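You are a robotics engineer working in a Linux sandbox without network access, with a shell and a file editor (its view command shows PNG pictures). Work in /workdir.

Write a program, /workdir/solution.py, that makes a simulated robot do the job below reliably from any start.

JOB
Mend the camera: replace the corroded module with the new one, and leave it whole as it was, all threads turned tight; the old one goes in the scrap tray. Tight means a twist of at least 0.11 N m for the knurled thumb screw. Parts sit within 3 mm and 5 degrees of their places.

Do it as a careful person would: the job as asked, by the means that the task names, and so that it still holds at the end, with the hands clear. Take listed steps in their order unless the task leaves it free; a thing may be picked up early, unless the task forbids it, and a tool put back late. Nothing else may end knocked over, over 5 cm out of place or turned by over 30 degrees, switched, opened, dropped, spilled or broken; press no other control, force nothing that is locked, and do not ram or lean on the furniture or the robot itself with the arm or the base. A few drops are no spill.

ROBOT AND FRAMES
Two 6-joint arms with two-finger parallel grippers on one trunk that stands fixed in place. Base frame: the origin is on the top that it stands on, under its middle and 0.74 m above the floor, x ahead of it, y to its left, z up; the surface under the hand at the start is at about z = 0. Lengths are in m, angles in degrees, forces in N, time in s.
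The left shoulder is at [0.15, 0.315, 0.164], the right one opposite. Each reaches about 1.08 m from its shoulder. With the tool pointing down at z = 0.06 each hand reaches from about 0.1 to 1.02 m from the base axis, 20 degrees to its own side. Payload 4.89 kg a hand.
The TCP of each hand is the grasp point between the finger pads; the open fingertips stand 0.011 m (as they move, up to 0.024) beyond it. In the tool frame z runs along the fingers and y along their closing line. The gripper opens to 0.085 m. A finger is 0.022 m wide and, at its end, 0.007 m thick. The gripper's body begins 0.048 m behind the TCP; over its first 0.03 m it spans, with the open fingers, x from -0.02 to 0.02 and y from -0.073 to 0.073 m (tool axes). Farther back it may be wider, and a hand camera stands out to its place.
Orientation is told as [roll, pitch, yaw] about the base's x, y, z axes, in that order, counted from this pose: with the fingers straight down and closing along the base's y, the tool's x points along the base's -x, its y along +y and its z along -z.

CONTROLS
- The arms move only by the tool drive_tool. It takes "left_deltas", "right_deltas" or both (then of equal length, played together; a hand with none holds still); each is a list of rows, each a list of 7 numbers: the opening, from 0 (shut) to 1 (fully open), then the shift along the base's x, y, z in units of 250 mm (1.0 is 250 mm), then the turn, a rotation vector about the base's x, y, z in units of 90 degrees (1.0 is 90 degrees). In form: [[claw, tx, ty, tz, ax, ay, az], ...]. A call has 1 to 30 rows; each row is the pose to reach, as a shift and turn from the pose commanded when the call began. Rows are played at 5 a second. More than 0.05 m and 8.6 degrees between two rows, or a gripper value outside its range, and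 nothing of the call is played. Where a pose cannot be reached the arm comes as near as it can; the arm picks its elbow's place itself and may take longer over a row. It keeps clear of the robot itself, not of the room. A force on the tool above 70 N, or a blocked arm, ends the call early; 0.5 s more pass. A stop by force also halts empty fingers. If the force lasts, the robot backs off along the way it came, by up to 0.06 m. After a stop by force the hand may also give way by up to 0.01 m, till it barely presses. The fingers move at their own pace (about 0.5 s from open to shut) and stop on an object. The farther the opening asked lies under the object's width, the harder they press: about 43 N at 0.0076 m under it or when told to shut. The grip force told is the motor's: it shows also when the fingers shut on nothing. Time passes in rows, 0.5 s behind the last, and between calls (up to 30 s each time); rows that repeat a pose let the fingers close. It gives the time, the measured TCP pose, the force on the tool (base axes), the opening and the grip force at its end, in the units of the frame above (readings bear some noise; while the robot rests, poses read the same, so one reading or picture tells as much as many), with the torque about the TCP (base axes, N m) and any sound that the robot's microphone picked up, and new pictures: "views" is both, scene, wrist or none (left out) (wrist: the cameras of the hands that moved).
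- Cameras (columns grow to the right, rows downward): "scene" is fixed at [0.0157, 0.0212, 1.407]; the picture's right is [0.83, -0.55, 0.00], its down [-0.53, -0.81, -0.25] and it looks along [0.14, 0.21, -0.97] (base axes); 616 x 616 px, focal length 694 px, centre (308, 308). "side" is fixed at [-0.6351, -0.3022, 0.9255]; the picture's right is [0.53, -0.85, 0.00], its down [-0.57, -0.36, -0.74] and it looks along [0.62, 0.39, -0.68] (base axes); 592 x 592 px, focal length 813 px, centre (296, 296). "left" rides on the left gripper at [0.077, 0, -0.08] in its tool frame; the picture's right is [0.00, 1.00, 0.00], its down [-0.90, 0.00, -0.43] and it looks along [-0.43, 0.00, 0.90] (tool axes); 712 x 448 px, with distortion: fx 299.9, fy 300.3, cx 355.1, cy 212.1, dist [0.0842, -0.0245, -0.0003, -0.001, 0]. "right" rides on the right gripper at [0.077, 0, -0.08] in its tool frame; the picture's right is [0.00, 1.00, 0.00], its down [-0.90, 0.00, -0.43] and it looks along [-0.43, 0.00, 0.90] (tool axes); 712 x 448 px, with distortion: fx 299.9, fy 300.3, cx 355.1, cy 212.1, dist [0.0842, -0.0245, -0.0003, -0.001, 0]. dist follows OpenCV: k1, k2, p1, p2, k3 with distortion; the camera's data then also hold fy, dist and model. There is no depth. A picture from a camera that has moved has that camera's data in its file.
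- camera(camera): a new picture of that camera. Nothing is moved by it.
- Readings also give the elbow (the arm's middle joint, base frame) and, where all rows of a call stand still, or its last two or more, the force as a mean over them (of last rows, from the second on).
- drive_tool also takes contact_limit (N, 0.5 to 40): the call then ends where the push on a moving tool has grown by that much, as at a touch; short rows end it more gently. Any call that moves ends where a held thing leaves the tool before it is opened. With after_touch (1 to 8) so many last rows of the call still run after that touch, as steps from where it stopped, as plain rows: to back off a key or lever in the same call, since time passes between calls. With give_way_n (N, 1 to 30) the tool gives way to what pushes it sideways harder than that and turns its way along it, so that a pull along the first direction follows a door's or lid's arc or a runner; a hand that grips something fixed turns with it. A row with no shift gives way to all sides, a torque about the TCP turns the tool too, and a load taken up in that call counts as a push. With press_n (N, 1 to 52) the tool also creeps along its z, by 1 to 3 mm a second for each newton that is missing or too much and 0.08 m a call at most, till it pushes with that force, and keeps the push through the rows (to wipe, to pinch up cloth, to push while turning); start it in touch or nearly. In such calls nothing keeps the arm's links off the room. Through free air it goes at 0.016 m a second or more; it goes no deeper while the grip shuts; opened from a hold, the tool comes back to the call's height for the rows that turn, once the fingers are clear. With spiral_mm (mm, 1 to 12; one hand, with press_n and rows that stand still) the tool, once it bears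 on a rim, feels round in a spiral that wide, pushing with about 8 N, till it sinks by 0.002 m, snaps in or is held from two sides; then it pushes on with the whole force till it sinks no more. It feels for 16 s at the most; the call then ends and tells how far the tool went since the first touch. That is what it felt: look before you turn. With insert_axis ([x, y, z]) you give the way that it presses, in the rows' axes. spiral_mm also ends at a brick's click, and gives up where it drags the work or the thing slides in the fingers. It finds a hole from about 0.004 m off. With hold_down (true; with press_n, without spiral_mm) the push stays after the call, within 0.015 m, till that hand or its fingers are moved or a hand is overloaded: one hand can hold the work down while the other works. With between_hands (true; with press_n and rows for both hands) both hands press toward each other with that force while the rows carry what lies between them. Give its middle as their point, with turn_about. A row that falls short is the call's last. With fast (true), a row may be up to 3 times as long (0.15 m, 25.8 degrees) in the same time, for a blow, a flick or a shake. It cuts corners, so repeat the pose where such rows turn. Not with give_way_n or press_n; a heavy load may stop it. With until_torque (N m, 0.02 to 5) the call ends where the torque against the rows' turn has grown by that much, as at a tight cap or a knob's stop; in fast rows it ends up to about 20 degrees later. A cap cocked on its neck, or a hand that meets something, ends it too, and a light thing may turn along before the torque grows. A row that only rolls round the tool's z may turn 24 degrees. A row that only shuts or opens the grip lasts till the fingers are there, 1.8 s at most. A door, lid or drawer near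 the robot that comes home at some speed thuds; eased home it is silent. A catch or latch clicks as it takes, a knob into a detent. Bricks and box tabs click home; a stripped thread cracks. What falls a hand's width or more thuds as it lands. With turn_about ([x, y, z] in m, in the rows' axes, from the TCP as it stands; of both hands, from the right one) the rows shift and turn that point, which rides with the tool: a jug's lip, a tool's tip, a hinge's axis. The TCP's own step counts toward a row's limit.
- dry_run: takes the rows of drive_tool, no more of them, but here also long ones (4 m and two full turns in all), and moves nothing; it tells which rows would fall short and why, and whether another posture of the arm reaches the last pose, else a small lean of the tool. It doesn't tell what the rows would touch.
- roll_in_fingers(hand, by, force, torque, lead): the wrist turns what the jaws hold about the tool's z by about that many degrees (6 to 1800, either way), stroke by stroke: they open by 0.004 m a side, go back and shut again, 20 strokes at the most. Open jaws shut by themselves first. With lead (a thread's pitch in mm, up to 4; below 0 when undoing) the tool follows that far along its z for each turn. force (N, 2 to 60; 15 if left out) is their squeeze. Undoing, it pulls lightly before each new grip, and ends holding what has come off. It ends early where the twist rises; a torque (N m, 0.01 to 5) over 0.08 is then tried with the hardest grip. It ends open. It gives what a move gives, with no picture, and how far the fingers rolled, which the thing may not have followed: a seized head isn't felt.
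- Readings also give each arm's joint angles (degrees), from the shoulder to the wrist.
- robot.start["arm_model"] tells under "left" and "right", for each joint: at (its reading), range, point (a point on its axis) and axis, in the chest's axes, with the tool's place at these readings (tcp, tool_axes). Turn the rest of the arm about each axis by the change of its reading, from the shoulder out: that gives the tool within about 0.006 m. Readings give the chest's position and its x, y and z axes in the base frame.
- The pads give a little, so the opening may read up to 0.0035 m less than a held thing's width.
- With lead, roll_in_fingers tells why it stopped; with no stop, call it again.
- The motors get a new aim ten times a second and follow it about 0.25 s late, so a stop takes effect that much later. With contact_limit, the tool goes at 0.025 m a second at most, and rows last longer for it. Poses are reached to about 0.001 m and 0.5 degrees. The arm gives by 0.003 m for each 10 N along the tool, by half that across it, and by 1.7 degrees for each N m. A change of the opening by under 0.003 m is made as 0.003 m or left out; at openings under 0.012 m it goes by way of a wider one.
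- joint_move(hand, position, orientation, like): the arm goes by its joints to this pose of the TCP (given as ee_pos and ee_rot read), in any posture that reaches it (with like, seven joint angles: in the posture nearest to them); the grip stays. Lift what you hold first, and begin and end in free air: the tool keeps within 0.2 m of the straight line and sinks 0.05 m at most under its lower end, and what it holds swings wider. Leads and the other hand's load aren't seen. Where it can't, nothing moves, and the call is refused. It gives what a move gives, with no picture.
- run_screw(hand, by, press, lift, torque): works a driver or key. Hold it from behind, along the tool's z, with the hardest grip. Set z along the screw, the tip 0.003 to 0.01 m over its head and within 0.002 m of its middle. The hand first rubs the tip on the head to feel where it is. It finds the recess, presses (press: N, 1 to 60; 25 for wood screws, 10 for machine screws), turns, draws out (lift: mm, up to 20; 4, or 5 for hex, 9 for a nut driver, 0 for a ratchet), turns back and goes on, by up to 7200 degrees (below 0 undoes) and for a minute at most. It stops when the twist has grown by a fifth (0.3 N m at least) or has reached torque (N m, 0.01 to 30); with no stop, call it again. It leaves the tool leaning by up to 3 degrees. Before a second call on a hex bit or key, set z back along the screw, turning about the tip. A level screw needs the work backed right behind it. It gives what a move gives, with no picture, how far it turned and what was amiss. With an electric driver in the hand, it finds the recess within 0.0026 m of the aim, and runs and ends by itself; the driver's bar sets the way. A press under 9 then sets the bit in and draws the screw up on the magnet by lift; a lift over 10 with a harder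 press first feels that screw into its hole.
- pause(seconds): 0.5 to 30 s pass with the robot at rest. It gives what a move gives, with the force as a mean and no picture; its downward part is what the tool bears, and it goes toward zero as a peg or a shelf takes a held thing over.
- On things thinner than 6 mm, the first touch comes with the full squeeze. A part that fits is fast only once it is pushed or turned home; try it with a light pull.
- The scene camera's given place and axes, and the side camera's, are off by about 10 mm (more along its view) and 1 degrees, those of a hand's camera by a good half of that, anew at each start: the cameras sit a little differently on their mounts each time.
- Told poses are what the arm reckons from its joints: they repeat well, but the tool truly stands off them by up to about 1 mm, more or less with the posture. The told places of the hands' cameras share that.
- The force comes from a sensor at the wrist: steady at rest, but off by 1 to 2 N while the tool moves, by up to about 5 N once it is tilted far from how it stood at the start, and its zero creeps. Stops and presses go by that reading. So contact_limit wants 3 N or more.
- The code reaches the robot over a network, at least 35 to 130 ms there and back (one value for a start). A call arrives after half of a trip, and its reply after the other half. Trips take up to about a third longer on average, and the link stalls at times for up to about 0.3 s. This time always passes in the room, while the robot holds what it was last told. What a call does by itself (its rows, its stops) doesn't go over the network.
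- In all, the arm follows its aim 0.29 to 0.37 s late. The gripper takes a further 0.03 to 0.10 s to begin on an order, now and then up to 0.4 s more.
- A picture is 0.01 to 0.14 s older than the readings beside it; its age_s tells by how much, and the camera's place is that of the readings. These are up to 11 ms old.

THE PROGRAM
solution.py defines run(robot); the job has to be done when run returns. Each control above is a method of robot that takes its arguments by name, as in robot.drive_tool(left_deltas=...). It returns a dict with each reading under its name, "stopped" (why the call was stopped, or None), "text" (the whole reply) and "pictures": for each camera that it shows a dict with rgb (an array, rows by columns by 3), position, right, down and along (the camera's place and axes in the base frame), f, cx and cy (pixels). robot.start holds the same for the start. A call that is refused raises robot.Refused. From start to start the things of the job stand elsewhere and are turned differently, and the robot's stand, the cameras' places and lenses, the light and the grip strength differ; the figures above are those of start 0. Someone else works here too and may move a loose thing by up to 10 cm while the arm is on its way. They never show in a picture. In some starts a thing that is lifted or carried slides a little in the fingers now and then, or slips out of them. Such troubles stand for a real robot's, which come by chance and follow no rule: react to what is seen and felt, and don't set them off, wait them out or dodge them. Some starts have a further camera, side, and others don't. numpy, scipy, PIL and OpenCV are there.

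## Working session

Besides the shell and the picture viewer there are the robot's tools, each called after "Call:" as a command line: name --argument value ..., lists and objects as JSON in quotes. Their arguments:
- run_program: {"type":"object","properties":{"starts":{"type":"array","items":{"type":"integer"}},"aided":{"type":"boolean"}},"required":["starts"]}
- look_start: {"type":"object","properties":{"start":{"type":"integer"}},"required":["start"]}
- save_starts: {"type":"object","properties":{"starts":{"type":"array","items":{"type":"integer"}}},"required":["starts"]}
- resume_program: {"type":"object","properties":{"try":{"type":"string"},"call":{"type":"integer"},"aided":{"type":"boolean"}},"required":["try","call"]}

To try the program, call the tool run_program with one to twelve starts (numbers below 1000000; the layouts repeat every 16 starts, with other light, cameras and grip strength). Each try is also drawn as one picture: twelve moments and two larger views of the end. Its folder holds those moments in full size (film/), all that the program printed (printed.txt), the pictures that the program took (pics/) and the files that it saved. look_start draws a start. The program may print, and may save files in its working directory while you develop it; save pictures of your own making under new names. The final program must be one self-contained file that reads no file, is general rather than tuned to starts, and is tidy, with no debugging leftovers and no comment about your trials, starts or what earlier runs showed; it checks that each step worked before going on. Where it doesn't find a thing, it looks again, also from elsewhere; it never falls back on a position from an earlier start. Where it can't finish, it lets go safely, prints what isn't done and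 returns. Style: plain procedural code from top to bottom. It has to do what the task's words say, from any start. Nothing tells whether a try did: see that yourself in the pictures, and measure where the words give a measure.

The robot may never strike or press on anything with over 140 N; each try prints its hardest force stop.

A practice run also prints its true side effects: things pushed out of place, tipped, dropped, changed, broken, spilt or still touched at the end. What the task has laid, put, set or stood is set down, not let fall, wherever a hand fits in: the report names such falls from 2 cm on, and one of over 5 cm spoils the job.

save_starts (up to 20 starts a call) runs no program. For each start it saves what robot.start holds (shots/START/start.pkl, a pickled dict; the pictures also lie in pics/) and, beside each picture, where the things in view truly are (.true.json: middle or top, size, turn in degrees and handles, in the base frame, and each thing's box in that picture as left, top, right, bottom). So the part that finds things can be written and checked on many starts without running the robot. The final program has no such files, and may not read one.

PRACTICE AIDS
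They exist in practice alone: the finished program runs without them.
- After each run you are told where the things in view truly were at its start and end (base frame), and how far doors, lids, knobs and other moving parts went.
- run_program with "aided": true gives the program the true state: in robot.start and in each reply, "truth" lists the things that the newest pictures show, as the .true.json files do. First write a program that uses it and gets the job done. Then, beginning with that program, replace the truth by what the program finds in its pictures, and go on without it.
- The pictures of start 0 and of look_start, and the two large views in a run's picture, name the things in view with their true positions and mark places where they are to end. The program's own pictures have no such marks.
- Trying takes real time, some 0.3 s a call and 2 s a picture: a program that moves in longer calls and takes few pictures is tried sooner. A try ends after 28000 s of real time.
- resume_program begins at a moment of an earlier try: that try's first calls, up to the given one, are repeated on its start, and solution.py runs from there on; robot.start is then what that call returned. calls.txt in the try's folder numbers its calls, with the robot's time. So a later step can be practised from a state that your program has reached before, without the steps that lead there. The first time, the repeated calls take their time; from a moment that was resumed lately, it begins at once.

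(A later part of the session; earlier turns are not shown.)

View /tmp/o.png

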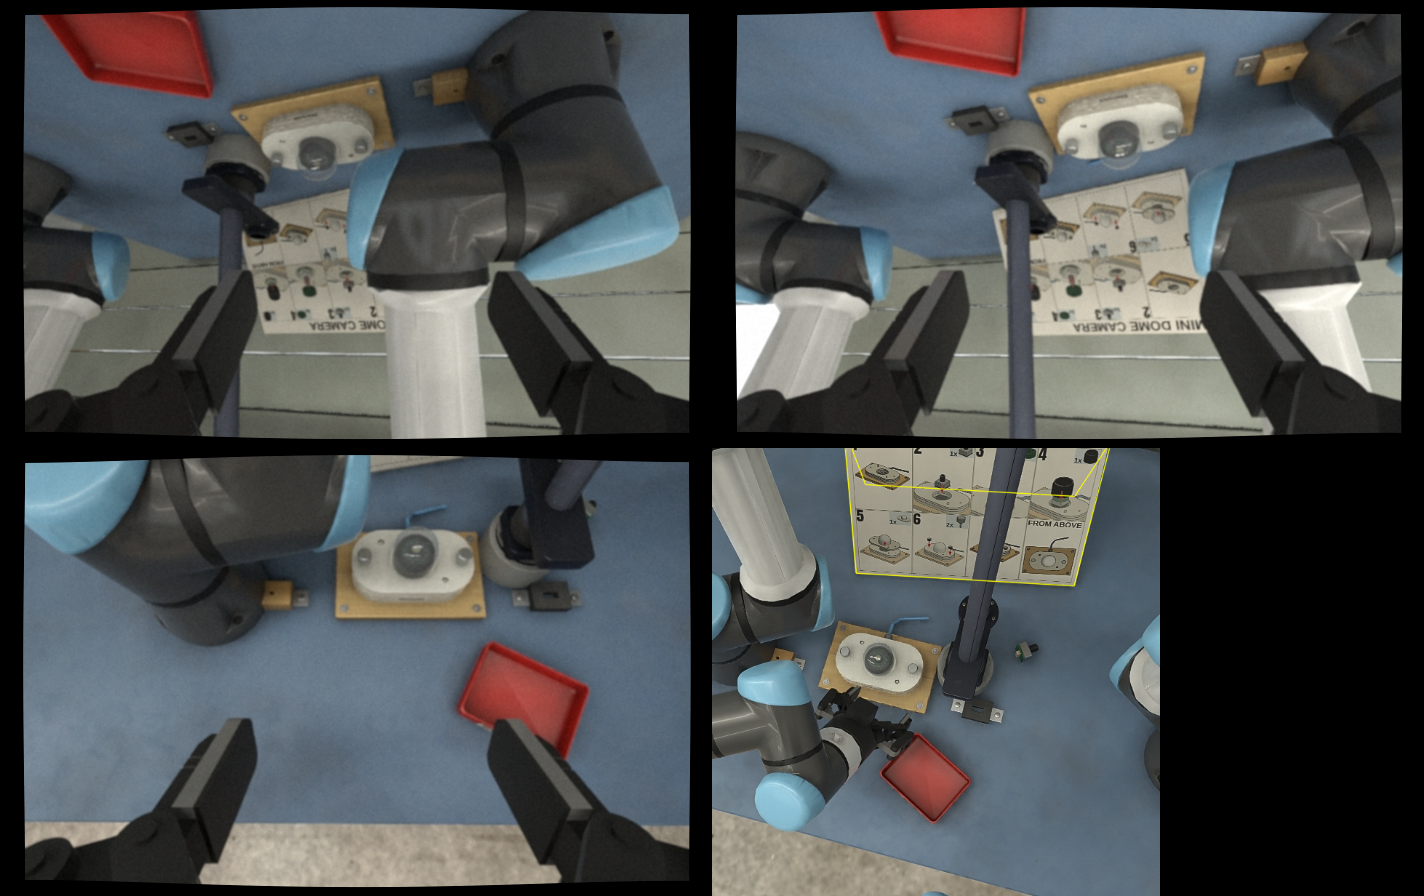

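```bash
cd /workdir; ls; wc -l dev/*.py; cat dev/p1.py
```

```text
__pycache__
bak
dev
pics
runs
shots
solution.py
start0
     1 dev/_resume.py
    36 dev/ba.py
    23 dev/bench.py
     1 dev/drops.py
    35 dev/e1.py
    53 dev/e10.py
    26 dev/e2.py
    21 dev/e3.py
    39 dev/e4.py
    42 dev/e5.py
    15 dev/e6.py
    27 dev/e7.py
    32 dev/e8.py
    32 dev/e9.py
     4 dev/ed.py
    61 dev/h.py
    86 dev/harness.py
    22 dev/held.py
    39 dev/k1.py
    13 dev/k2.py
    51 dev/k3.py
    60 dev/kin.py
     7 dev/l1.py
    12 dev/l2.py
    17 dev/l3.py
     8 dev/l4.py
    77 dev/lib0.py
    30 dev/loc.py
   164 dev/mock.py
    16 dev/mont.py
   381 dev/p1.py
   320 dev/p2.py
   987 dev/p3.py
     8 dev/res.py
    35 dev/shape.py
    24 dev/t1.py
    39 dev/t2.py
    32 dev/t3.py
    25 dev/t4.py
    14 dev/v1.py
    47 dev/vis.py
    34 dev/x1.py
  2996 total
"""Mend the dome camera: open it, scrap the corroded module, plug in the new one, close it up.

Poses are 4 x 4 matrices in the base frame, lengths are in m (in mm where things are described),
angles in degrees. Every thing is described by a few solids, which serve both to find it in
pictures and to keep the arms off it.
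"""
from itertools import islice
from types import SimpleNamespace

import cv2
import numpy as np
from numpy.linalg import inv, norm
from scipy.optimize import least_squares
from scipy.spatial.transform import Rotation

S = SimpleNamespace()
UP = np.array([0.0, 0.0, 1.0])


class Trouble(Exception):
    """A step did not work."""


# ---------------------------------------------------------------- poses

def pose(xyz=(0, 0, 0), yaw=0, pitch=0, roll=0):
    T = np.eye(4)
    T[:3, :3] = Rotation.from_euler('xyz', (roll, pitch, yaw), degrees=True).as_matrix()
    T[:3, 3] = xyz
    return T


def apply(T, points):
    return np.asarray(points) @ T[:3, :3].T + T[:3, 3]


def nudged(T, shift=(0, 0, 0), turn=(0, 0, 0)):
    """T, shifted and turned (a rotation vector) about its own origin, in the base's axes."""
    T = T.copy()
    T[:3, :3] = Rotation.from_rotvec(turn, degrees=True).as_matrix() @ T[:3, :3]
    T[:3, 3] += shift
    return T


def difference(A, B):
    """The shift and the turn that lead from A to B."""
    return B[:3, 3] - A[:3, 3], Rotation.from_matrix(B[:3, :3] @ A[:3, :3].T).as_rotvec(degrees=True)


def close(A, B, distance, angle):
    shift, turn = difference(A, B)
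    return norm(shift) < distance and norm(turn) < angle


def yaw_of(T):
    return np.degrees(np.arctan2(T[1, 0], T[0, 0]))


def wrapped(angle, period=360):
    return (angle + period / 2) % period - period / 2


def backed(tool, distance):
    tool = tool.copy()
    tool[:3, 3] -= distance * tool[:3, 2]
    return tool


FINGERS_DOWN = pose(pitch=180)


# ---------------------------------------------------------------- the things

def solid(colour, length, width, low, high, x=0, y=0, corner=0, edge=None, frame=np.eye(4)):
    """An upright box with rounded corners. edge: its 'rim' or its 'outline' shows crisply."""
    half, corner = np.array([length, width, high - low]) / 2000, corner / 1000
    place = frame @ pose(np.array([x, y, (low + high) / 2]) / 1000)
    arc = np.radians(np.linspace(0, 90, 11 if corner else 1))
    quarter = half[:2] - corner + corner * np.c_[np.cos(arc), np.sin(arc)]
    rim = np.unique(np.vstack([quarter * (i, j) for i in (1, -1) for j in (1, -1)]).round(7), axis=0)
    points = apply(place, np.vstack([np.c_[rim, np.full(len(rim), z)] for z in (half[2], -half[2])]))
    edge = {None: None, 'rim': points[:len(rim)], 'outline': points}[edge]
    return SimpleNamespace(colour=colour, half=half, corner=corner, place=place, points=points, edge=edge)


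def disc(colour, diameter, low, high, **more):
    return solid(colour, diameter, diameter, low, high, corner=diameter / 2, **more)


def tapered(colour, *profile):
    """A round solid with these (diameter, height) from the bottom up."""
    whole = disc(colour, profile[0][0], profile[0][1], profile[-1][1])
    whole.points = whole.edge = np.vstack([disc(colour, size, z, z, edge='rim').edge for size, z in profile])
    return whole


def placed(solids, T):
    return [SimpleNamespace(**{**vars(s), 'place': T @ s.place, 'points': apply(T, s.points),
                               'edge': None if s.edge is None else apply(T, s.edge)}) for s in solids]


def module(colour):
    return [solid('any', 17.5, 7.5, -21, -15), solid('green', 30, 30, -15, -13, edge='outline'),
            solid(colour, 30, 30, -13, 2.5, edge='outline'), disc('dark', 13, 2.5, 21, edge='outline')]


SCREWS = (-0.062, 0.062)
MODELS = {
    'table': [solid('table', 1460, 880, -40, 0, y=135)],
    'wall': [solid(None, 4000, 200, -700, 2000, y=690), solid(None, 4000, 260, 750, 2000, y=460)],  # with its shelf
    'board': [solid('wood', 200, 130, 0, 12, edge='rim'),
              solid('white', 156, 90, 12, 34, corner=40, edge='rim'), disc(None, 54, 33, 34.5),
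              disc(None, 7, 34, 41, x=-40, y=27), disc(None, 7, 34, 41, x=40, y=-27),
              solid('any', 17, 14, 12, 30, y=51), solid(None, 16, 42, 0, 24, x=3, y=80, corner=7),
              solid(None, 64, 12, 0, 7, frame=pose((0.036, 0.106, 0), 18))],
    'fittings': [solid('wood', 100, 34, 0, 18, x=-210, y=-33), solid('any', 146, 24, 0, 5, x=-210, y=-33),
                 solid('dark', 50, 40, 0, 12, x=190, y=-33), solid('any', 96, 24, 0, 5, x=190, y=-33)],
    'cover': [solid('white', 156, 90, 0, 8, corner=40, edge='rim'), disc(None, 58, 8, 35), disc(None, 55, 35, 46),
              disc(None, 42, 46, 55), disc(None, 17, 8, 28, x=-62), disc(None, 17, 8, 28, x=62),
              disc(None, 6.6, 8, 8.1, x=-40, y=27, edge='rim'), disc(None, 6.6, 8, 8.1, x=40, y=-27, edge='rim')],
    'shroud': [tapered('dark', (50, 0), (50, 22), (45.5, 36)), disc('hollow', 40.5, 36, 36.1, edge='rim'),
               disc('hollow', 45, -0.1, 0, edge='rim')],
    'ring': [disc('green', 38, 0, 9.6, edge='outline'), disc(None, 33, 9.6, 9.7), disc(None, 14.8, 9.7, 9.8, edge='rim'),
             disc(None, 14.8, -0.1, 0, edge='rim')],
    'old module': module('rust'),
    'new module': module('metal'),
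    'tray': [solid('red', 130, 100, 0, 4, corner=6)]
            + [solid('red', 3, 100, 0, 25, x=x) for x in (-63.5, 63.5)]
            + [solid('red', 130, 3, 0, 25, y=y) for y in (-48.5, 48.5)],
    'leaflet': [solid('any', 420, 2, 0, 297, frame=pose((0, -0.0965, 0), roll=-26.8)),
                solid('any', 420, 2, 0, 272, frame=pose((0, 0.0965, 0), roll=12.6))],
    'unseen': [solid(None, 1200, 460, 0, 265, y=360)],
    'stand': [disc(None, 100, 0, 45), solid(None, 190, 56, 45, 102, x=-35),
              disc(None, 38, 0, 900, frame=pose((-0.006, 0, 0.1), pitch=-12.4)),
              disc(None, 152, 0, 100, x=60, y=420), disc(None, 152, 0, 100, x=60, y=-420)],
}
MODULES, ROUND = ('old module', 'new module'), ('shroud', 'ring')
BERTH = {'table': 0.0005, 'wall': 0.03, 'leaflet': 0.008, 'unseen': 0.01, 'stand': 0.008}
SEATS = {'cover': 0.034, 'shroud': 0.028, 'ring': 0.048, 'old module': 0.045, 'new module': 0.045}


def corners_of(name, T):
    return apply(T, np.vstack([s.points for s in MODELS[name]]))


def seat(name):
    return S.things['board'] @ pose((0, 0, SEATS[name]))


def seated(name):
    return name in SEATS and name in S.things and close(S.things[name], seat(name), 0.003, 181)


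# ---------------------------------------------------------------- the arms

SIDES = {'left': 1, 'right': -1}
UPPER_ARM, FOREARM, OFFSET, WRIST = 0.425, 0.392, 0.134, (0.127, 0.1, 0.242)
JOINT_RANGE = np.array([(-166, 166), (-91, 108), (8, 161), (-62, 269), (-166, 166), (-172, 172)])
OWN_BERTHS = (0.028, 0.022, 0.033)
OPEN = 0.085


def other(hand):
    return 'right' if hand == 'left' else 'left'


def measured(hand):
    roll, pitch, yaw = S.reply[hand + '_ee_rot']
    return pose(S.reply[hand + '_ee_pos'], yaw, pitch, roll) @ FINGERS_DOWN


def forward(hand, joints):
    """The tool's pose, and the links as (start, end, radius), from the foot out."""
    q1, q2, q4, q5, q6, q7 = np.radians(joints)
    s = SIDES[hand]
    out, aside = np.array([np.cos(q1), -s * np.sin(q1), 0]), np.array([-np.sin(q1), -s * np.cos(q1), 0])
    base = S.base[hand]
    elbow = base + UPPER_ARM * (np.sin(q2) * out + np.cos(q2) * UP)
    first = elbow + FOREARM * (np.sin(q2 + q4) * out + np.cos(q2 + q4) * UP) + (OFFSET - WRIST[0]) * aside
    second = first + WRIST[0] * aside
    axis = np.cos(q2 + q4 - q5) * out - np.sin(q2 + q4 - q5) * UP
    third = second + WRIST[1] * axis
    z = np.cos(q6) * aside + s * np.sin(q6) * np.cross(axis, aside)
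    x = -np.cos(q7) * axis - s * np.sin(q7) * np.cross(axis, z)
    T = np.eye(4)
    T[:3] = np.c_[x, np.cross(z, x), z, third + WRIST[2] * z]
    return T, [(base - 0.1 * UP, base, 0.062), (base, base + 0.15 * aside, 0.062),
               (base + 0.138 * aside, elbow + 0.138 * aside, 0.054), (elbow + 0.15 * aside, elbow, 0.062),
               (elbow, first, 0.042), (first - 0.015 * aside, second, 0.045),
               (second - 0.015 * axis, third, 0.045), (third - 0.015 * z, third + 0.11 * z, 0.041)]


def inverse(hand, T):
    """The joint angles for this pose of the tool, in the arm's present posture, or None."""
    mirror = np.array([1, SIDES[hand], 1])
    x, z = T[:3, 0] * mirror, T[:3, 2] * mirror
    wrist = (T[:3, 3] - S.base[hand]) * mirror - WRIST[2] * z
    if norm(wrist[:2]) < OFFSET + 0.02:
        return None
    heading = np.arctan2(wrist[1], wrist[0]) + np.arcsin(OFFSET / norm(wrist[:2]))
    out, aside = np.array([np.cos(heading), np.sin(heading), 0]), np.array([np.sin(heading), -np.cos(heading), 0])
    square = np.cross(aside, z)
    if norm(square) < 0.25:
        return None
    axis = np.sign(S.reply[hand + '_joint angles'][5]) * square / norm(square)
    u, v = (wrist - WRIST[1] * axis) @ out, wrist[2] - WRIST[1] * axis[2]
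    bend = (u * u + v * v - UPPER_ARM ** 2 - FOREARM ** 2) / (2 * UPPER_ARM * FOREARM)
    if abs(bend) > 1:
        return None
    q4 = np.arccos(bend)
    q2 = np.arctan2(u, v) - np.arctan2(FOREARM * np.sin(q4), UPPER_ARM + FOREARM * bend)
    joints = np.degrees([-heading, q2, q4, q2 + q4 + np.arctan2(axis[2], axis @ out),
                         np.arctan2(square @ axis, aside @ z), np.arctan2(-x @ np.cross(axis, z), -x @ axis)])
    joints[0], joints[3] = wrapped(joints[0]), wrapped(joints[3] - 105) + 105
    return joints if ((joints > JOINT_RANGE[:, 0]) & (joints < JOINT_RANGE[:, 1])).all() else None


def joints_now(hand):
    joints = inverse(hand, measured(hand))
    return np.delete(S.reply[hand + '_joint angles'], 2) if joints is None else joints


def fingertips(width):
    """How far the fingertips stand beyond the TCP at this opening."""
    return np.sqrt(0.057 ** 2 - (width / 2 - 0.0055) ** 2) - 0.0324


def hand_balls(width):
    """The gripper with its camera as balls (x, y, z, radius) in the tool's frame."""
    tip, half = fingertips(width), width / 2
    finger = [(x, half + 0.0035 + 0.0005 * k, tip - 0.0035 - 0.006 * k, 0.0035 + 0.0005 * k)
              for x in (-0.0075, 0, 0.0075) for k in range(6)]
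    finger += [(x, half + 0.013 + (0.045 - 0.7 * half) * k, tip - 0.046 - (0.024 + tip) * k, 0.013)
               for x in (-0.008, 0.008) for k in (0, 0.33, 0.66, 1)]
    body = [(0, y, z, 0.022) for y in (-0.025, 0, 0.025) for z in (-0.068, -0.088)]
    body += [(0, 0, -0.115, 0.039), (-0.038, 0, -0.088, 0.022), (-0.038, 0, -0.106, 0.022),
             (0.083, 0, -0.094, 0.02), (0.055, 0, -0.108, 0.01)]
    return np.vstack([finger, np.array(finger) * (1, -1, 1, 1), body])


def balls_along(start, end, radius):
    count = int(norm(np.subtract(end, start)) / max(0.6 * radius, 0.012)) + 2
    return np.c_[np.linspace(start, end, count), np.full(count, radius)]


def arm_balls(hand, joints, width, load=()):
    """Balls for each link and, last, for the gripper with its load."""
    T, links = forward(hand, joints)
    gripper = np.vstack([hand_balls(width), *load])
    return [balls_along(*link) for link in links] + [np.c_[apply(T, gripper[:, :3]), gripper[:, 3]]]


def carried(name, in_tool):
    points = np.vstack([apply(in_tool, s.points[::1 + len(s.points) // 20]) for s in MODELS[name]])
    return [np.c_[points, np.full(len(points), 0.001)]]


# ---------------------------------------------------------------- keeping clear

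def surroundings(hand, skip=()):
    """What this hand has to keep off. An arm that is still at work counts as parked."""
    names = [name for name in S.things if name not in skip]
    solids = [s for name in names for s in MODELS[name]]
    idle = other(hand)
    joints = joints_now(idle) if hand == S.hand else S.parked[idle]
    return SimpleNamespace(
        frames=np.array([inv(S.things[name] @ s.place)[:3] for name in names for s in MODELS[name]]),
        cores=np.array([s.half - (s.corner, s.corner, 0) for s in solids])[:, :, None],
        corners=np.array([s.corner for s in solids])[:, None],
        starts=np.cumsum([0] + [len(MODELS[name]) for name in names[:-1]]),
        berths=np.array([BERTH.get(name, 0) for name in names]),
        arm=np.vstack(arm_balls(idle, joints, OPEN)))


def distances(room, balls):
    """The distance of each ball from each thing, less the berth that the thing is given."""
    over = np.abs(room.frames[:, :, :3] @ balls[:, :3].T + room.frames[:, :, 3:]) - room.cores
    flat = np.hypot(*np.maximum(over[:, :2], 0).swapaxes(0, 1)) + np.minimum(over[:, :2].max(1), 0) - room.corners
    gap = np.hypot(np.maximum(flat, 0), np.maximum(over[:, 2], 0)) + np.minimum(np.maximum(flat, over[:, 2]), 0)
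    return np.minimum.reduceat(gap - balls[:, 3], room.starts) - room.berths[:, None]


def apart(first, second):
    squares = (first[:, :3] ** 2).sum(1)[:, None] + (second[:, :3] ** 2).sum(1) - 2 * first[:, :3] @ second[:, :3].T
    return (np.sqrt(np.abs(squares)) - first[:, 3:] - second[:, 3]).min()


def gaps(room, hand, joints, width, load=()):
    """The room left to each thing, to the other arm and to the arm itself."""
    links = arm_balls(hand, joints, width, load)
    moving, outer = np.vstack(links[2:]), np.vstack(links[5:])
    own = min(apart(outer, links[k]) - berth for k, berth in enumerate(OWN_BERTHS))
    return np.r_[distances(room, moving).min(1), apart(moving, room.arm) - 0.035 - S.caution, own - S.caution,
                 apart(links[8], links[4]) - 0.013]


def crowding(room, hand, T, width, load=()):
    """0 where the arm has plenty of room in this pose, more where it has little, inf where it has none.

    With no opening given, the pose is only aimed at, to push, and only the robot itself can be in its way.
    """
    joints = inverse(hand, T)
    if joints is None:
        return np.inf
    left = gaps(room, hand, joints, width, load) if width else gaps(room, hand, joints, OPEN / 2)[-3:]
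    return np.exp(-left / 0.012).sum() if left.min() > 0 else np.inf


def choose(options, skip=(), hands=None, most=60):
    """The first hand that can do any of the options (cost, checks, result), and its best result.

    The checks are (pose, opening, load) for each pose that the hand has to take.
    """
    options = sorted(options, key=lambda option: option[0])
    for hand in hands or S.hands:
        room, now, known, found = surroundings(hand, skip), joints_now(hand), {}, []
        for cost, checks, result in options:
            for T, width, load in checks:
                key = (T.tobytes(), width, len(load))
                if key not in known:
                    known[key] = crowding(room, hand, T, width, load)
                cost += known[key]
                if cost == np.inf:
                    break
            else:
                way = np.array([now] + [inverse(hand, check[0]) for check in checks])
                found.append((cost + np.abs(np.diff(way, axis=0)).max(1).sum() / 400, result))
                if len(found) == most:
                    break
        if found:
            return hand, min(found, key=lambda entry: entry[0])[1]
    return None, None


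def between(hand, start, end):
    """Joint angles on the straight way from start to end, about 1 cm and 3 degrees apart."""
    reach = norm(forward(hand, start)[0][:3, 3] - forward(hand, end)[0][:3, 3])
    return np.linspace(start, end, int(max(reach / 0.01, np.abs(end - start).max() / 3)) + 2)


def detours(hand, start, end, clear):
    """Ways from start to end that may be clear: over the top, and then by trees of random stops from both ends."""
    yield [start, end]
    for height in np.arange(0.02, 0.13, 0.02):
        above = [inverse(hand, nudged(forward(hand, joints)[0], height * UP)) for joints in (start, end)]
        if all(joints is not None for joints in above):
            yield [start, *above, end]
    trees = [[start]], [[end]]
    for attempt in range(4000):
        own, far = trees[attempt % 2], trees[1 - attempt % 2]
        branch = own[S.random.integers(len(own))]
        T, size = forward(hand, branch[-1])[0], S.random.uniform(0.1, 1)
        upright = np.degrees(np.cross(T[:3, 2], -UP)) * S.random.uniform() * (not S.held)
        stop = inverse(hand, nudged(T, size * S.random.normal((0, 0, 0.04), 0.1),
                                    size * (upright + S.random.normal(0, 50) * UP)))
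        if stop is not None and clear(branch[-1], stop):
            own.append(branch + [stop])
            way = own[-1] + min(far, key=lambda branch: norm((branch[-1] - stop) * (1, 1, 1, 0.5, 0.5, 0.1)))[::-1]
            yield way[::-1] if attempt % 2 else way


def route(hand, start, end, width, load):
    """Stops in joint space, with a clear straight way from each to the next."""
    room, known = surroundings(hand), {}
    need = np.minimum.reduce([gaps(room, hand, joints, width, load) for joints in (start, end)])
    need = np.minimum(need - 0.002, 0.008)

    def clear(first, second):
        key = frozenset((first.tobytes(), second.tobytes()))
        if key not in known:
            way = S.random.permutation(between(hand, first, second))
            known[key] = all((gaps(room, hand, joints, width, load) > need).all() for joints in way)
        return known[key]

    for way in detours(hand, start, end, clear):
        if all(map(clear, way, way[1:])):
            stops = [0]
            while stops[-1] < len(way) - 1:
                stops.append(next(k for k in range(len(way) - 1, 0, -1) if clear(way[stops[-1]], way[k])))
            return [way[k] for k in stops]
    raise Trouble('there is no clear way for the %s arm' % hand)
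```

```bash
cd /workdir; cat dev/p2.py
```

```text
# ---------------------------------------------------------------- seeing

# Ranges of brightness, blueness and greenness (logarithms), counted from the table's colour.
RANGES = {'table': ((-1.3, 0.7), (-0.15, 0.3), (-0.15, 0.15)),
          'wood': ((-1.3, 1.2), (-1.4, -0.52), (-0.1, 0.4)),
          'white': ((-0.3, 3), (-0.58, -0.17), (-0.16, 0.16)),
          'dark': ((-4, -0.2), (-0.6, -0.17), (-0.2, 0.2)),
          'metal': ((-4, 3), (-0.55, -0.11), (-0.2, 0.2)),
          'green': ((-4, 3), (-0.7, 0.3), (0.17, 4)),
          'red': ((-4, 3), (-4, -0.5), (-4, -0.3)),
          'rust': ((-4, 1), (-4, -0.5), (-0.3, 0.4)),
          'hollow': None, 'any': None, None: None}
COLOURS = list(RANGES)
UNKNOWN = COLOURS.index(None)
FLAT, UPRIGHT, FREE = (0, 1, 5), (0, 1, 2, 5), (0, 1, 2, 3, 4, 5)
MAP_SIDE, MAP_CELL = 241, 0.005


def view_of(picture, camera):
    """A picture without its distortion, with how well each pixel suits each colour."""
    K = np.array([[picture['f'], 0, picture['cx']], [0, picture.get('fy', picture['f']), picture['cy']], [0, 0, 1]])
    height, width = picture['rgb'].shape[:2]
    u, v = cv2.initUndistortRectifyMap(K, np.array(picture.get('dist', np.zeros(5)), float), None, K,
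                                       (width, height), cv2.CV_32FC1)
    rgb = cv2.remap(picture['rgb'].astype(np.float32), u, v, cv2.INTER_LINEAR)
    red, green, blue = cv2.split(np.log(cv2.GaussianBlur(rgb, (0, 0), 0.7) + 8))
    traits = [(red + green + blue) / 3, blue - red, 2 * green - red - blue]
    table = (traits[1] > 0.17) & (traits[1] < 0.45) & (np.abs(traits[2]) < 0.12)
    normal = [np.median(trait[table]) for trait in traits] if table.mean() > 0.03 else (4.6, 0.29, 0)
    traits = [trait - middle for trait, middle in zip(traits, normal)]
    traits[1] -= np.clip((-0.7 - traits[0]) / 0.6, 0, 1) * np.maximum(traits[1] + 0.3, 0)  # near black counts as grey
    suits = np.zeros((len(COLOURS), height, width), np.float16)
    for k, colour in enumerate(COLOURS[:-3]):
        inside = [np.minimum(trait - low, high - trait) for trait, (low, high) in zip(traits, RANGES[colour])]
        suits[k] = np.clip(0.5 + np.minimum.reduce(inside) / 0.08, 0, 1)
    suits[COLOURS.index('hollow')] = np.maximum(suits[COLOURS.index('dark')], suits[COLOURS.index('green')])
    suits[COLOURS.index('any')] = 1 - suits[0]
    told = np.eye(4)
    told[:3, :3] = Rotation.from_matrix(np.c_[picture['right'], picture['down'], picture['along']]).as_matrix()
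    told[:3, 3] = picture['position']
    arms = [arm_balls(hand, joints_now(hand), S.reply[hand + '_gripper_width']) for hand in SIDES]
    return SimpleNamespace(camera=camera, told=told, K=K, rgb=rgb, suits=suits, arms=np.vstack(arms[0] + arms[1]),
                           blank=(u < 1) | (v < 1) | (u > width - 2) | (v > height - 2))


def eye(view):
    return view.told @ S.mount.get(view.camera, np.eye(4))


def pixels(view, points):
    """The pixels of points that are given in the camera's frame."""
    return (points / points[:, 2:]) @ view.K[:2].T


def at_height(view, pixel, z):
    camera = eye(view)
    ray = camera[:3, :3] @ inv(view.K) @ (*pixel, 1)
    return camera[:3, 3] + ray * (z - camera[2, 3]) / min(ray[2], -1e-3)


def hull(view, points):
    return cv2.convexHull(pixels(view, points).astype(np.float32))[:, 0]


def top_face(box, T):
    """The corners of the face that points up. The other faces of a metal box mirror the table."""
    return box.points[np.argsort(apply(T, box.points)[:, 2])[4:]]


def paint(view, solids, T, margin=None):
    """Which solid shows at each pixel (-1: none), and the part of the picture that this covers."""
    to_camera = inv(eye(view)) @ T
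    height, outlines = inv(to_camera)[2, 3], []
    for k in sorted(range(len(solids)), key=lambda k: -abs(solids[k].place[2, 3] - height)):
        points = apply(to_camera, solids[k].points)
        ahead = points[:, 2] > 0.02
        if not ahead.all():
            a, b = points[ahead][:, None], points[~ahead][None]
            cuts = a + (b - a) * (a[..., 2:] - 0.02) / (a[..., 2:] - b[..., 2:])
            points = np.vstack([points[ahead], cuts.reshape(-1, 3)])
        if len(points) and solids[k].colour == 'metal' and ahead.all():
            outlines.append((len(solids), hull(view, points)))
            outlines.append((k, hull(view, apply(to_camera, top_face(solids[k], T)))))
        elif len(points):
            outlines.append((k, hull(view, points)))
    low, high = np.zeros(2, int), np.array(view.blank.shape[::-1])
    if margin is not None and outlines:
        corners = np.vstack([outline for _, outline in outlines])
        low = np.clip(corners.min(0) - margin, 0, high - 1).astype(int)
        high = np.clip(corners.max(0) + margin + 1, low + 1, high).astype(int)
    shown = np.full((high - low)[::-1], -1, np.int16)
    for k, outline in outlines:
        cv2.fillConvexPoly(shown, np.round((outline - low) * 16).astype(np.int32), k, shift=4)
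    return shown, (slice(low[1], high[1]), slice(low[0], high[0]))


def colours_of(solids):
    return np.array([COLOURS.index(s.colour) for s in solids] + [UNKNOWN])


def backdrop(view, skip=()):
    """What the picture should show without the skipped things, and how well it does."""
    colour = np.full(view.blank.shape, UNKNOWN if 'table' in S.things else 0)
    names = [name for name in S.things if name not in (*skip, 'wall', 'unseen')]
    for name in sorted(names, key=lambda name: corners_of(name, S.things[name])[:, 2].max() - 0.02 * (name in MODULES)):
        shown, _ = paint(view, MODELS[name], S.things[name])
        colour = np.where(shown < 0, colour, colours_of(MODELS[name])[shown])
    hidden = view.blank.astype(np.uint8)
    centres = apply(inv(eye(view)), view.arms[:, :3])
    for centre, radius in zip(centres, view.arms[:, 3] + 0.002):
        if centre[2] > 1.3 * radius + 0.01:
            middle = tuple(int(x) for x in pixels(view, centre[None])[0])
            cv2.circle(hidden, middle, int(view.K[0, 0] * radius * norm(centre) / centre[2] ** 2) + 1, 1, -1)
    if S.held and S.held.name not in skip:
        shown, _ = paint(view, MODELS[S.held.name], measured(S.hand) @ S.held.in_tool)
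        hidden |= cv2.dilate((shown >= 0).astype(np.uint8), np.ones((9, 9)))
    colour[hidden > 0] = UNKNOWN
    known = colour != UNKNOWN
    usual = np.take_along_axis(view.suits, colour[None], 0)[0].astype(np.float32)
    return SimpleNamespace(view=view, colour=colour, hidden=hidden > 0, known=known, usual=usual,
                           strange=(1 - usual) * known)


def gain(back, solids, T):
    """How many more pixels are explained with the thing at T than without it."""
    shown, box = paint(back.view, solids, T, 0)
    step = 1 + int(np.sqrt(shown.size) / 110)
    box = tuple(slice(side.start, side.stop, step) for side in box)
    colour = colours_of(solids)[shown[::step, ::step]]
    own = np.take_along_axis(back.view.suits[(slice(None), *box)], colour[None], 0)[0]
    return ((own - back.usual[box]) * (back.known[box] & (colour != UNKNOWN))).sum() * step ** 2


def likeness(back, solids, T):
    """Near 1 where the thing shows at T in its colours, with nothing unexplained around it."""
    shown, box = paint(back.view, solids, T, 12)
    colour, covered = colours_of(solids)[shown], (shown >= 0).astype(np.uint8)
    seen = (colour != UNKNOWN) & back.known[box]
    if seen.sum() < max(30, 0.3 * (colour != UNKNOWN).sum()):
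        return 0
    own = np.take_along_axis(back.view.suits[(slice(None), *box)], colour[None], 0)[0]
    around = cv2.distanceTransform(1 - covered, cv2.DIST_L2, 3)
    around = (around > 1.5) & (around < np.clip(0.15 * np.sqrt(covered.sum()), 4, 12)) & back.known[box]
    corners = pixels(back.view, apply(inv(eye(back.view)) @ T, np.vstack([s.points for s in solids])))
    in_sight = ((corners > 0) & (corners < back.known.shape[::-1])).all(1).mean() * seen.sum() / (colour != UNKNOWN).sum()
    spill = back.strange[box][around].sum() / (around.sum() + 1)
    return (own[seen].astype(float).mean() - spill) * min(0.4 + in_sight, 1)


def stirred(T, free, amounts):
    """T, changed in its free directions: shifts in m, turns in radians."""
    change = np.zeros(6)
    change[list(free)] = amounts
    return nudged(T, change[:3], np.degrees(change[3:]))


def climb(backs, solids, T, free, step, rounds=4):
    """The pose near T that explains the most, sought in steps that get smaller."""
    size = max(np.abs(s.points).max() for s in solids)
    best = sum(gain(back, solids, T) for back in backs)
    for _ in range(rounds):
        moves = np.diag([step if axis < 3 else min(step / size, 0.3) for axis in free])
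        for _ in range(12):
            before = best
            for move in (*moves, *-moves):
                trial = stirred(T, free, move)
                value = sum(gain(back, solids, trial) for back in backs)
                if value > best:
                    best, T = value, trial
            if best == before:
                break
        step /= 2
    return best, T


def edge_marks(back, solids, T, reach):
    """Points on the thing's edges, with the pixel, the normal and the strength of the edge seen near each."""
    view, to_camera = back.view, inv(eye(back.view)) @ T
    shown, _ = paint(view, solids, T)
    points, normals, owners = [], [], []
    for k, s in enumerate(solids):
        edge = top_face(s, T) if s.colour == 'metal' else s.edge
        if edge is not None and apply(to_camera, edge)[:, 2].min() > 0.02:
            flat = pixels(view, apply(to_camera, edge))
            order = cv2.convexHull(flat.astype(np.float32), returnPoints=False)[:, 0]
            for a, b in zip(order, np.roll(order, -1)):
                run = flat[b] - flat[a]
                for share in np.arange(S.random.uniform(0, 3), min(norm(run), 2000), 3) / norm(run):
                    points.append(edge[a] + share * (edge[b] - edge[a]))
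                    normals.append(np.array([run[1], -run[0]]) / norm(run))
                    owners.append(k)
    points, normals = np.reshape(points, (-1, 3)), np.reshape(normals, (-1, 2))
    flat = pixels(view, apply(to_camera, points))
    size = np.array(shown.shape[::-1])
    inner, outer = (np.clip(np.round(flat + k * normals), 0, size - 1).astype(int).T[::-1] for k in (-1.5, reach))
    keep = (shown[tuple(inner)] == owners) & ~back.hidden[tuple(inner)] & ~back.hidden[tuple(outer)]
    keep &= ((flat > reach + 2) & (flat < size - reach - 3)).all(1)
    points, normals, flat = points[keep], normals[keep], flat[keep]
    if not keep.any():
        return points, flat, normals, np.zeros(0)
    offsets = np.arange(-reach - 1, reach + 1.1, 0.5)
    line = flat[:, None] + offsets[:, None] * normals[:, None]
    profile = sum(cv2.remap(view.rgb, (line + k * normals[:, None, ::-1] * (1, -1)).astype(np.float32), None,
                            cv2.INTER_CUBIC) for k in (-1, 0, 1)) / 3
    slope = norm(profile[:, 2:] - profile[:, :-2], axis=2)
    peak = 1 + (slope * np.exp(-0.5 * (offsets[1:-1] / reach) ** 2))[:, 1:-1].argmax(1)
    left, top, right = (slope[np.arange(len(peak)), peak + k] for k in (-1, 0, 1))
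    offset = offsets[1 + peak] + np.clip(0.25 * (right - left) / np.maximum(2 * top - left - right, 1e-3), -0.5, 0.5)
    return points, flat + offset[:, None] * normals, normals, np.clip(top / 10 - 0.3, 0, 1)


def refine(backs, solids, T, free, guesses=None, reaches=(4, 2.5, 2)):
    """Fit the thing's edges; gives its pose and the share of them that fit.

    With guesses, one rough pose for each picture, the camera's seat on its mount is fitted too.
    """
    camera, share = backs[0].view.camera, 0
    for turn, reach in enumerate(reaches):
        starts = guesses if guesses and turn == 0 else [T] * len(backs)
        marks = [edge_marks(back, solids, start, reach) for back, start in zip(backs, starts)]
        strengths = np.concatenate([mark[3] for mark in marks])
        if strengths.sum() < 12:
            return T, 0
        mount = S.mount.get(camera, np.eye(4))

        def misses(x):
            thing = stirred(T, free, x[:len(free)])
            fixed = stirred(mount, FREE, x[len(free):]) if guesses else mount
            return np.concatenate([
                ((pixels(back.view, apply(inv(back.view.told @ fixed) @ thing, points)) - flat) * normals).sum(1)
                for back, (points, flat, normals, _) in zip(backs, marks)])

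        x = np.zeros(len(free) + (6 if guesses else 0))
        for scale in (30, 2, 0.6) if guesses else (1.5, 0.6):
            x = least_squares(lambda x: np.r_[misses(x) * strengths, 20 * x], x, loss='cauchy', f_scale=scale,
                              x_scale=0.001, max_nfev=25).x
        share = (strengths * (np.abs(misses(x)) < 1.2)).sum() / len(strengths)
        T = stirred(T, free, x[:len(free)])
        if guesses:
            S.mount[camera] = stirred(mount, FREE, x[len(free):])
    return T, share


def detect(back, solids, rests, turns, most=4):
    """Where a thing may rest on the table, as (likeness, pose), the likeliest first."""
    view = back.view
    own = view.suits[[k for k in colours_of(solids) if k != UNKNOWN]].max(0)
    mask = cv2.morphologyEx((own * back.strange > 0.5).astype(np.uint8), cv2.MORPH_CLOSE, np.ones((3, 3)))
    _, _, stats, middles = cv2.connectedComponentsWithStats(cv2.morphologyEx(mask, cv2.MORPH_OPEN, np.ones((3, 3))))
    seeds = []
    for area, middle in zip(stats[1:, cv2.CC_STAT_AREA], middles[1:]):
        starts = []
        for rest in rests:
            points = apply(rest, np.vstack([s.points for s in solids]))
            centre = (points.min(0) + points.max(0)) / 2
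            place = at_height(view, middle, centre[2])
            starts += [pose(place * (1, 1, 0), turn) @ nudged(rest, -centre * (1, 1, 0)) for turn in turns]
        whole = (paint(view, solids, starts[0], 0)[0] >= 0).sum()
        if norm(place[:2]) < 1.2 and whole > 60 and 0.12 < area / whole < 4:
            values = [gain(back, solids, T) for T in starts]
            seeds.append((max(values) / whole, [starts[k] for k in np.argsort(values)[::-1][:5]]))
    step, found = 0.2 * max(np.abs(s.points).max() for s in solids), []
    for _, starts in sorted(seeds, key=lambda seed: -seed[0])[:most]:
        _, T = max((climb([back], solids, T, FLAT, step, 2) for T in starts), key=lambda result: result[0])
        _, T = climb([back], solids, T, FLAT, step / 2, 5)
        found.append((likeness(back, solids, T), T))
    return sorted(found, key=lambda entry: -entry[0])


def gathered(backs, solids, point, most=3):
    """The places near this point where the pictures agree on something unexplained in the thing's colours."""
    steps = np.arange(-0.12, 0.121, 0.006)
    grid = np.stack(np.meshgrid(point[0] + steps, point[1] + steps, np.arange(0.005, 0.09, 0.008)), -1).reshape(-1, 3)
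    size, votes = np.median(np.ptp(np.vstack([s.points for s in solids]), axis=0)), np.zeros(len(grid))
    for back in backs:
        own = back.view.suits[[k for k in colours_of(solids) if k != UNKNOWN]].max(0) * (1 - back.usual) * back.known
        camera = inv(eye(back.view))
        own = cv2.GaussianBlur(own.astype(np.float32), (0, 0), 0.35 * size * back.view.K[0, 0] / apply(camera, point)[2])
        spots = np.clip(np.round(pixels(back.view, apply(camera, grid))), 0, np.array(own.shape[::-1]) - 1).astype(int)
        votes += np.sqrt(own[spots[:, 1], spots[:, 0]])
    places = []
    while len(places) < most and votes.max() > 0.25 * len(backs):
        places.append(grid[votes.argmax()])
        votes[norm(grid - places[-1], axis=1) < 0.8 * size] = 0
    return places


def fit_freely(backs, solids, starts):
    """The pose that explains the pictures best, from the best of these starts, and how surely (0 to 1)."""
    starts = sorted(starts, key=lambda T: -sum(gain(back, solids, T) for back in backs))[:6]
    found = []
    for _, T in sorted((climb(backs, solids, T, FREE, 0.006, 2) for T in starts), key=lambda result: -result[0])[:3]:
        _, T = climb(backs, solids, T, FREE, 0.002, 2)
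        found.append(judged(backs, solids, T))
    return max(found, key=lambda entry: entry[0])


def judged(backs, solids, T):
    T, share = refine(backs, solids, T, FREE, reaches=(6, 3, 2))
    like = np.median([likeness(back, solids, T) for back in backs])
    return (like + share) / 2 if any(s.edge is not None for s in solids) else like, T


def map_points():
    """The cells of the map of the table, which is centred under the robot."""
    steps = (np.arange(MAP_SIDE) - MAP_SIDE // 2) * MAP_CELL
    x, y = np.meshgrid(steps, steps, indexing='ij')
    return np.c_[x.ravel(), y.ravel(), np.zeros(x.size)] + S.map_centre


def update_map(back):
    """Note which cells of the table this picture shows bare (1) or covered by something unknown (-1)."""
    points = apply(inv(eye(back.view)), map_points())
    flat = np.round(pixels(back.view, points)).astype(int)
    cells = np.flatnonzero((points[:, 2] > 0.05) & ((flat >= 0) & (flat < back.known.shape[::-1])).all(1))
    spots = flat[cells, 1], flat[cells, 0]
    table = cv2.erode((back.colour == 0).astype(np.uint8), np.ones((9, 9)))[spots] > 0
    S.map[cells[table]] = np.where(cv2.blur(back.usual, (3, 3))[spots][table] > 0.4, 1, -1)
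```

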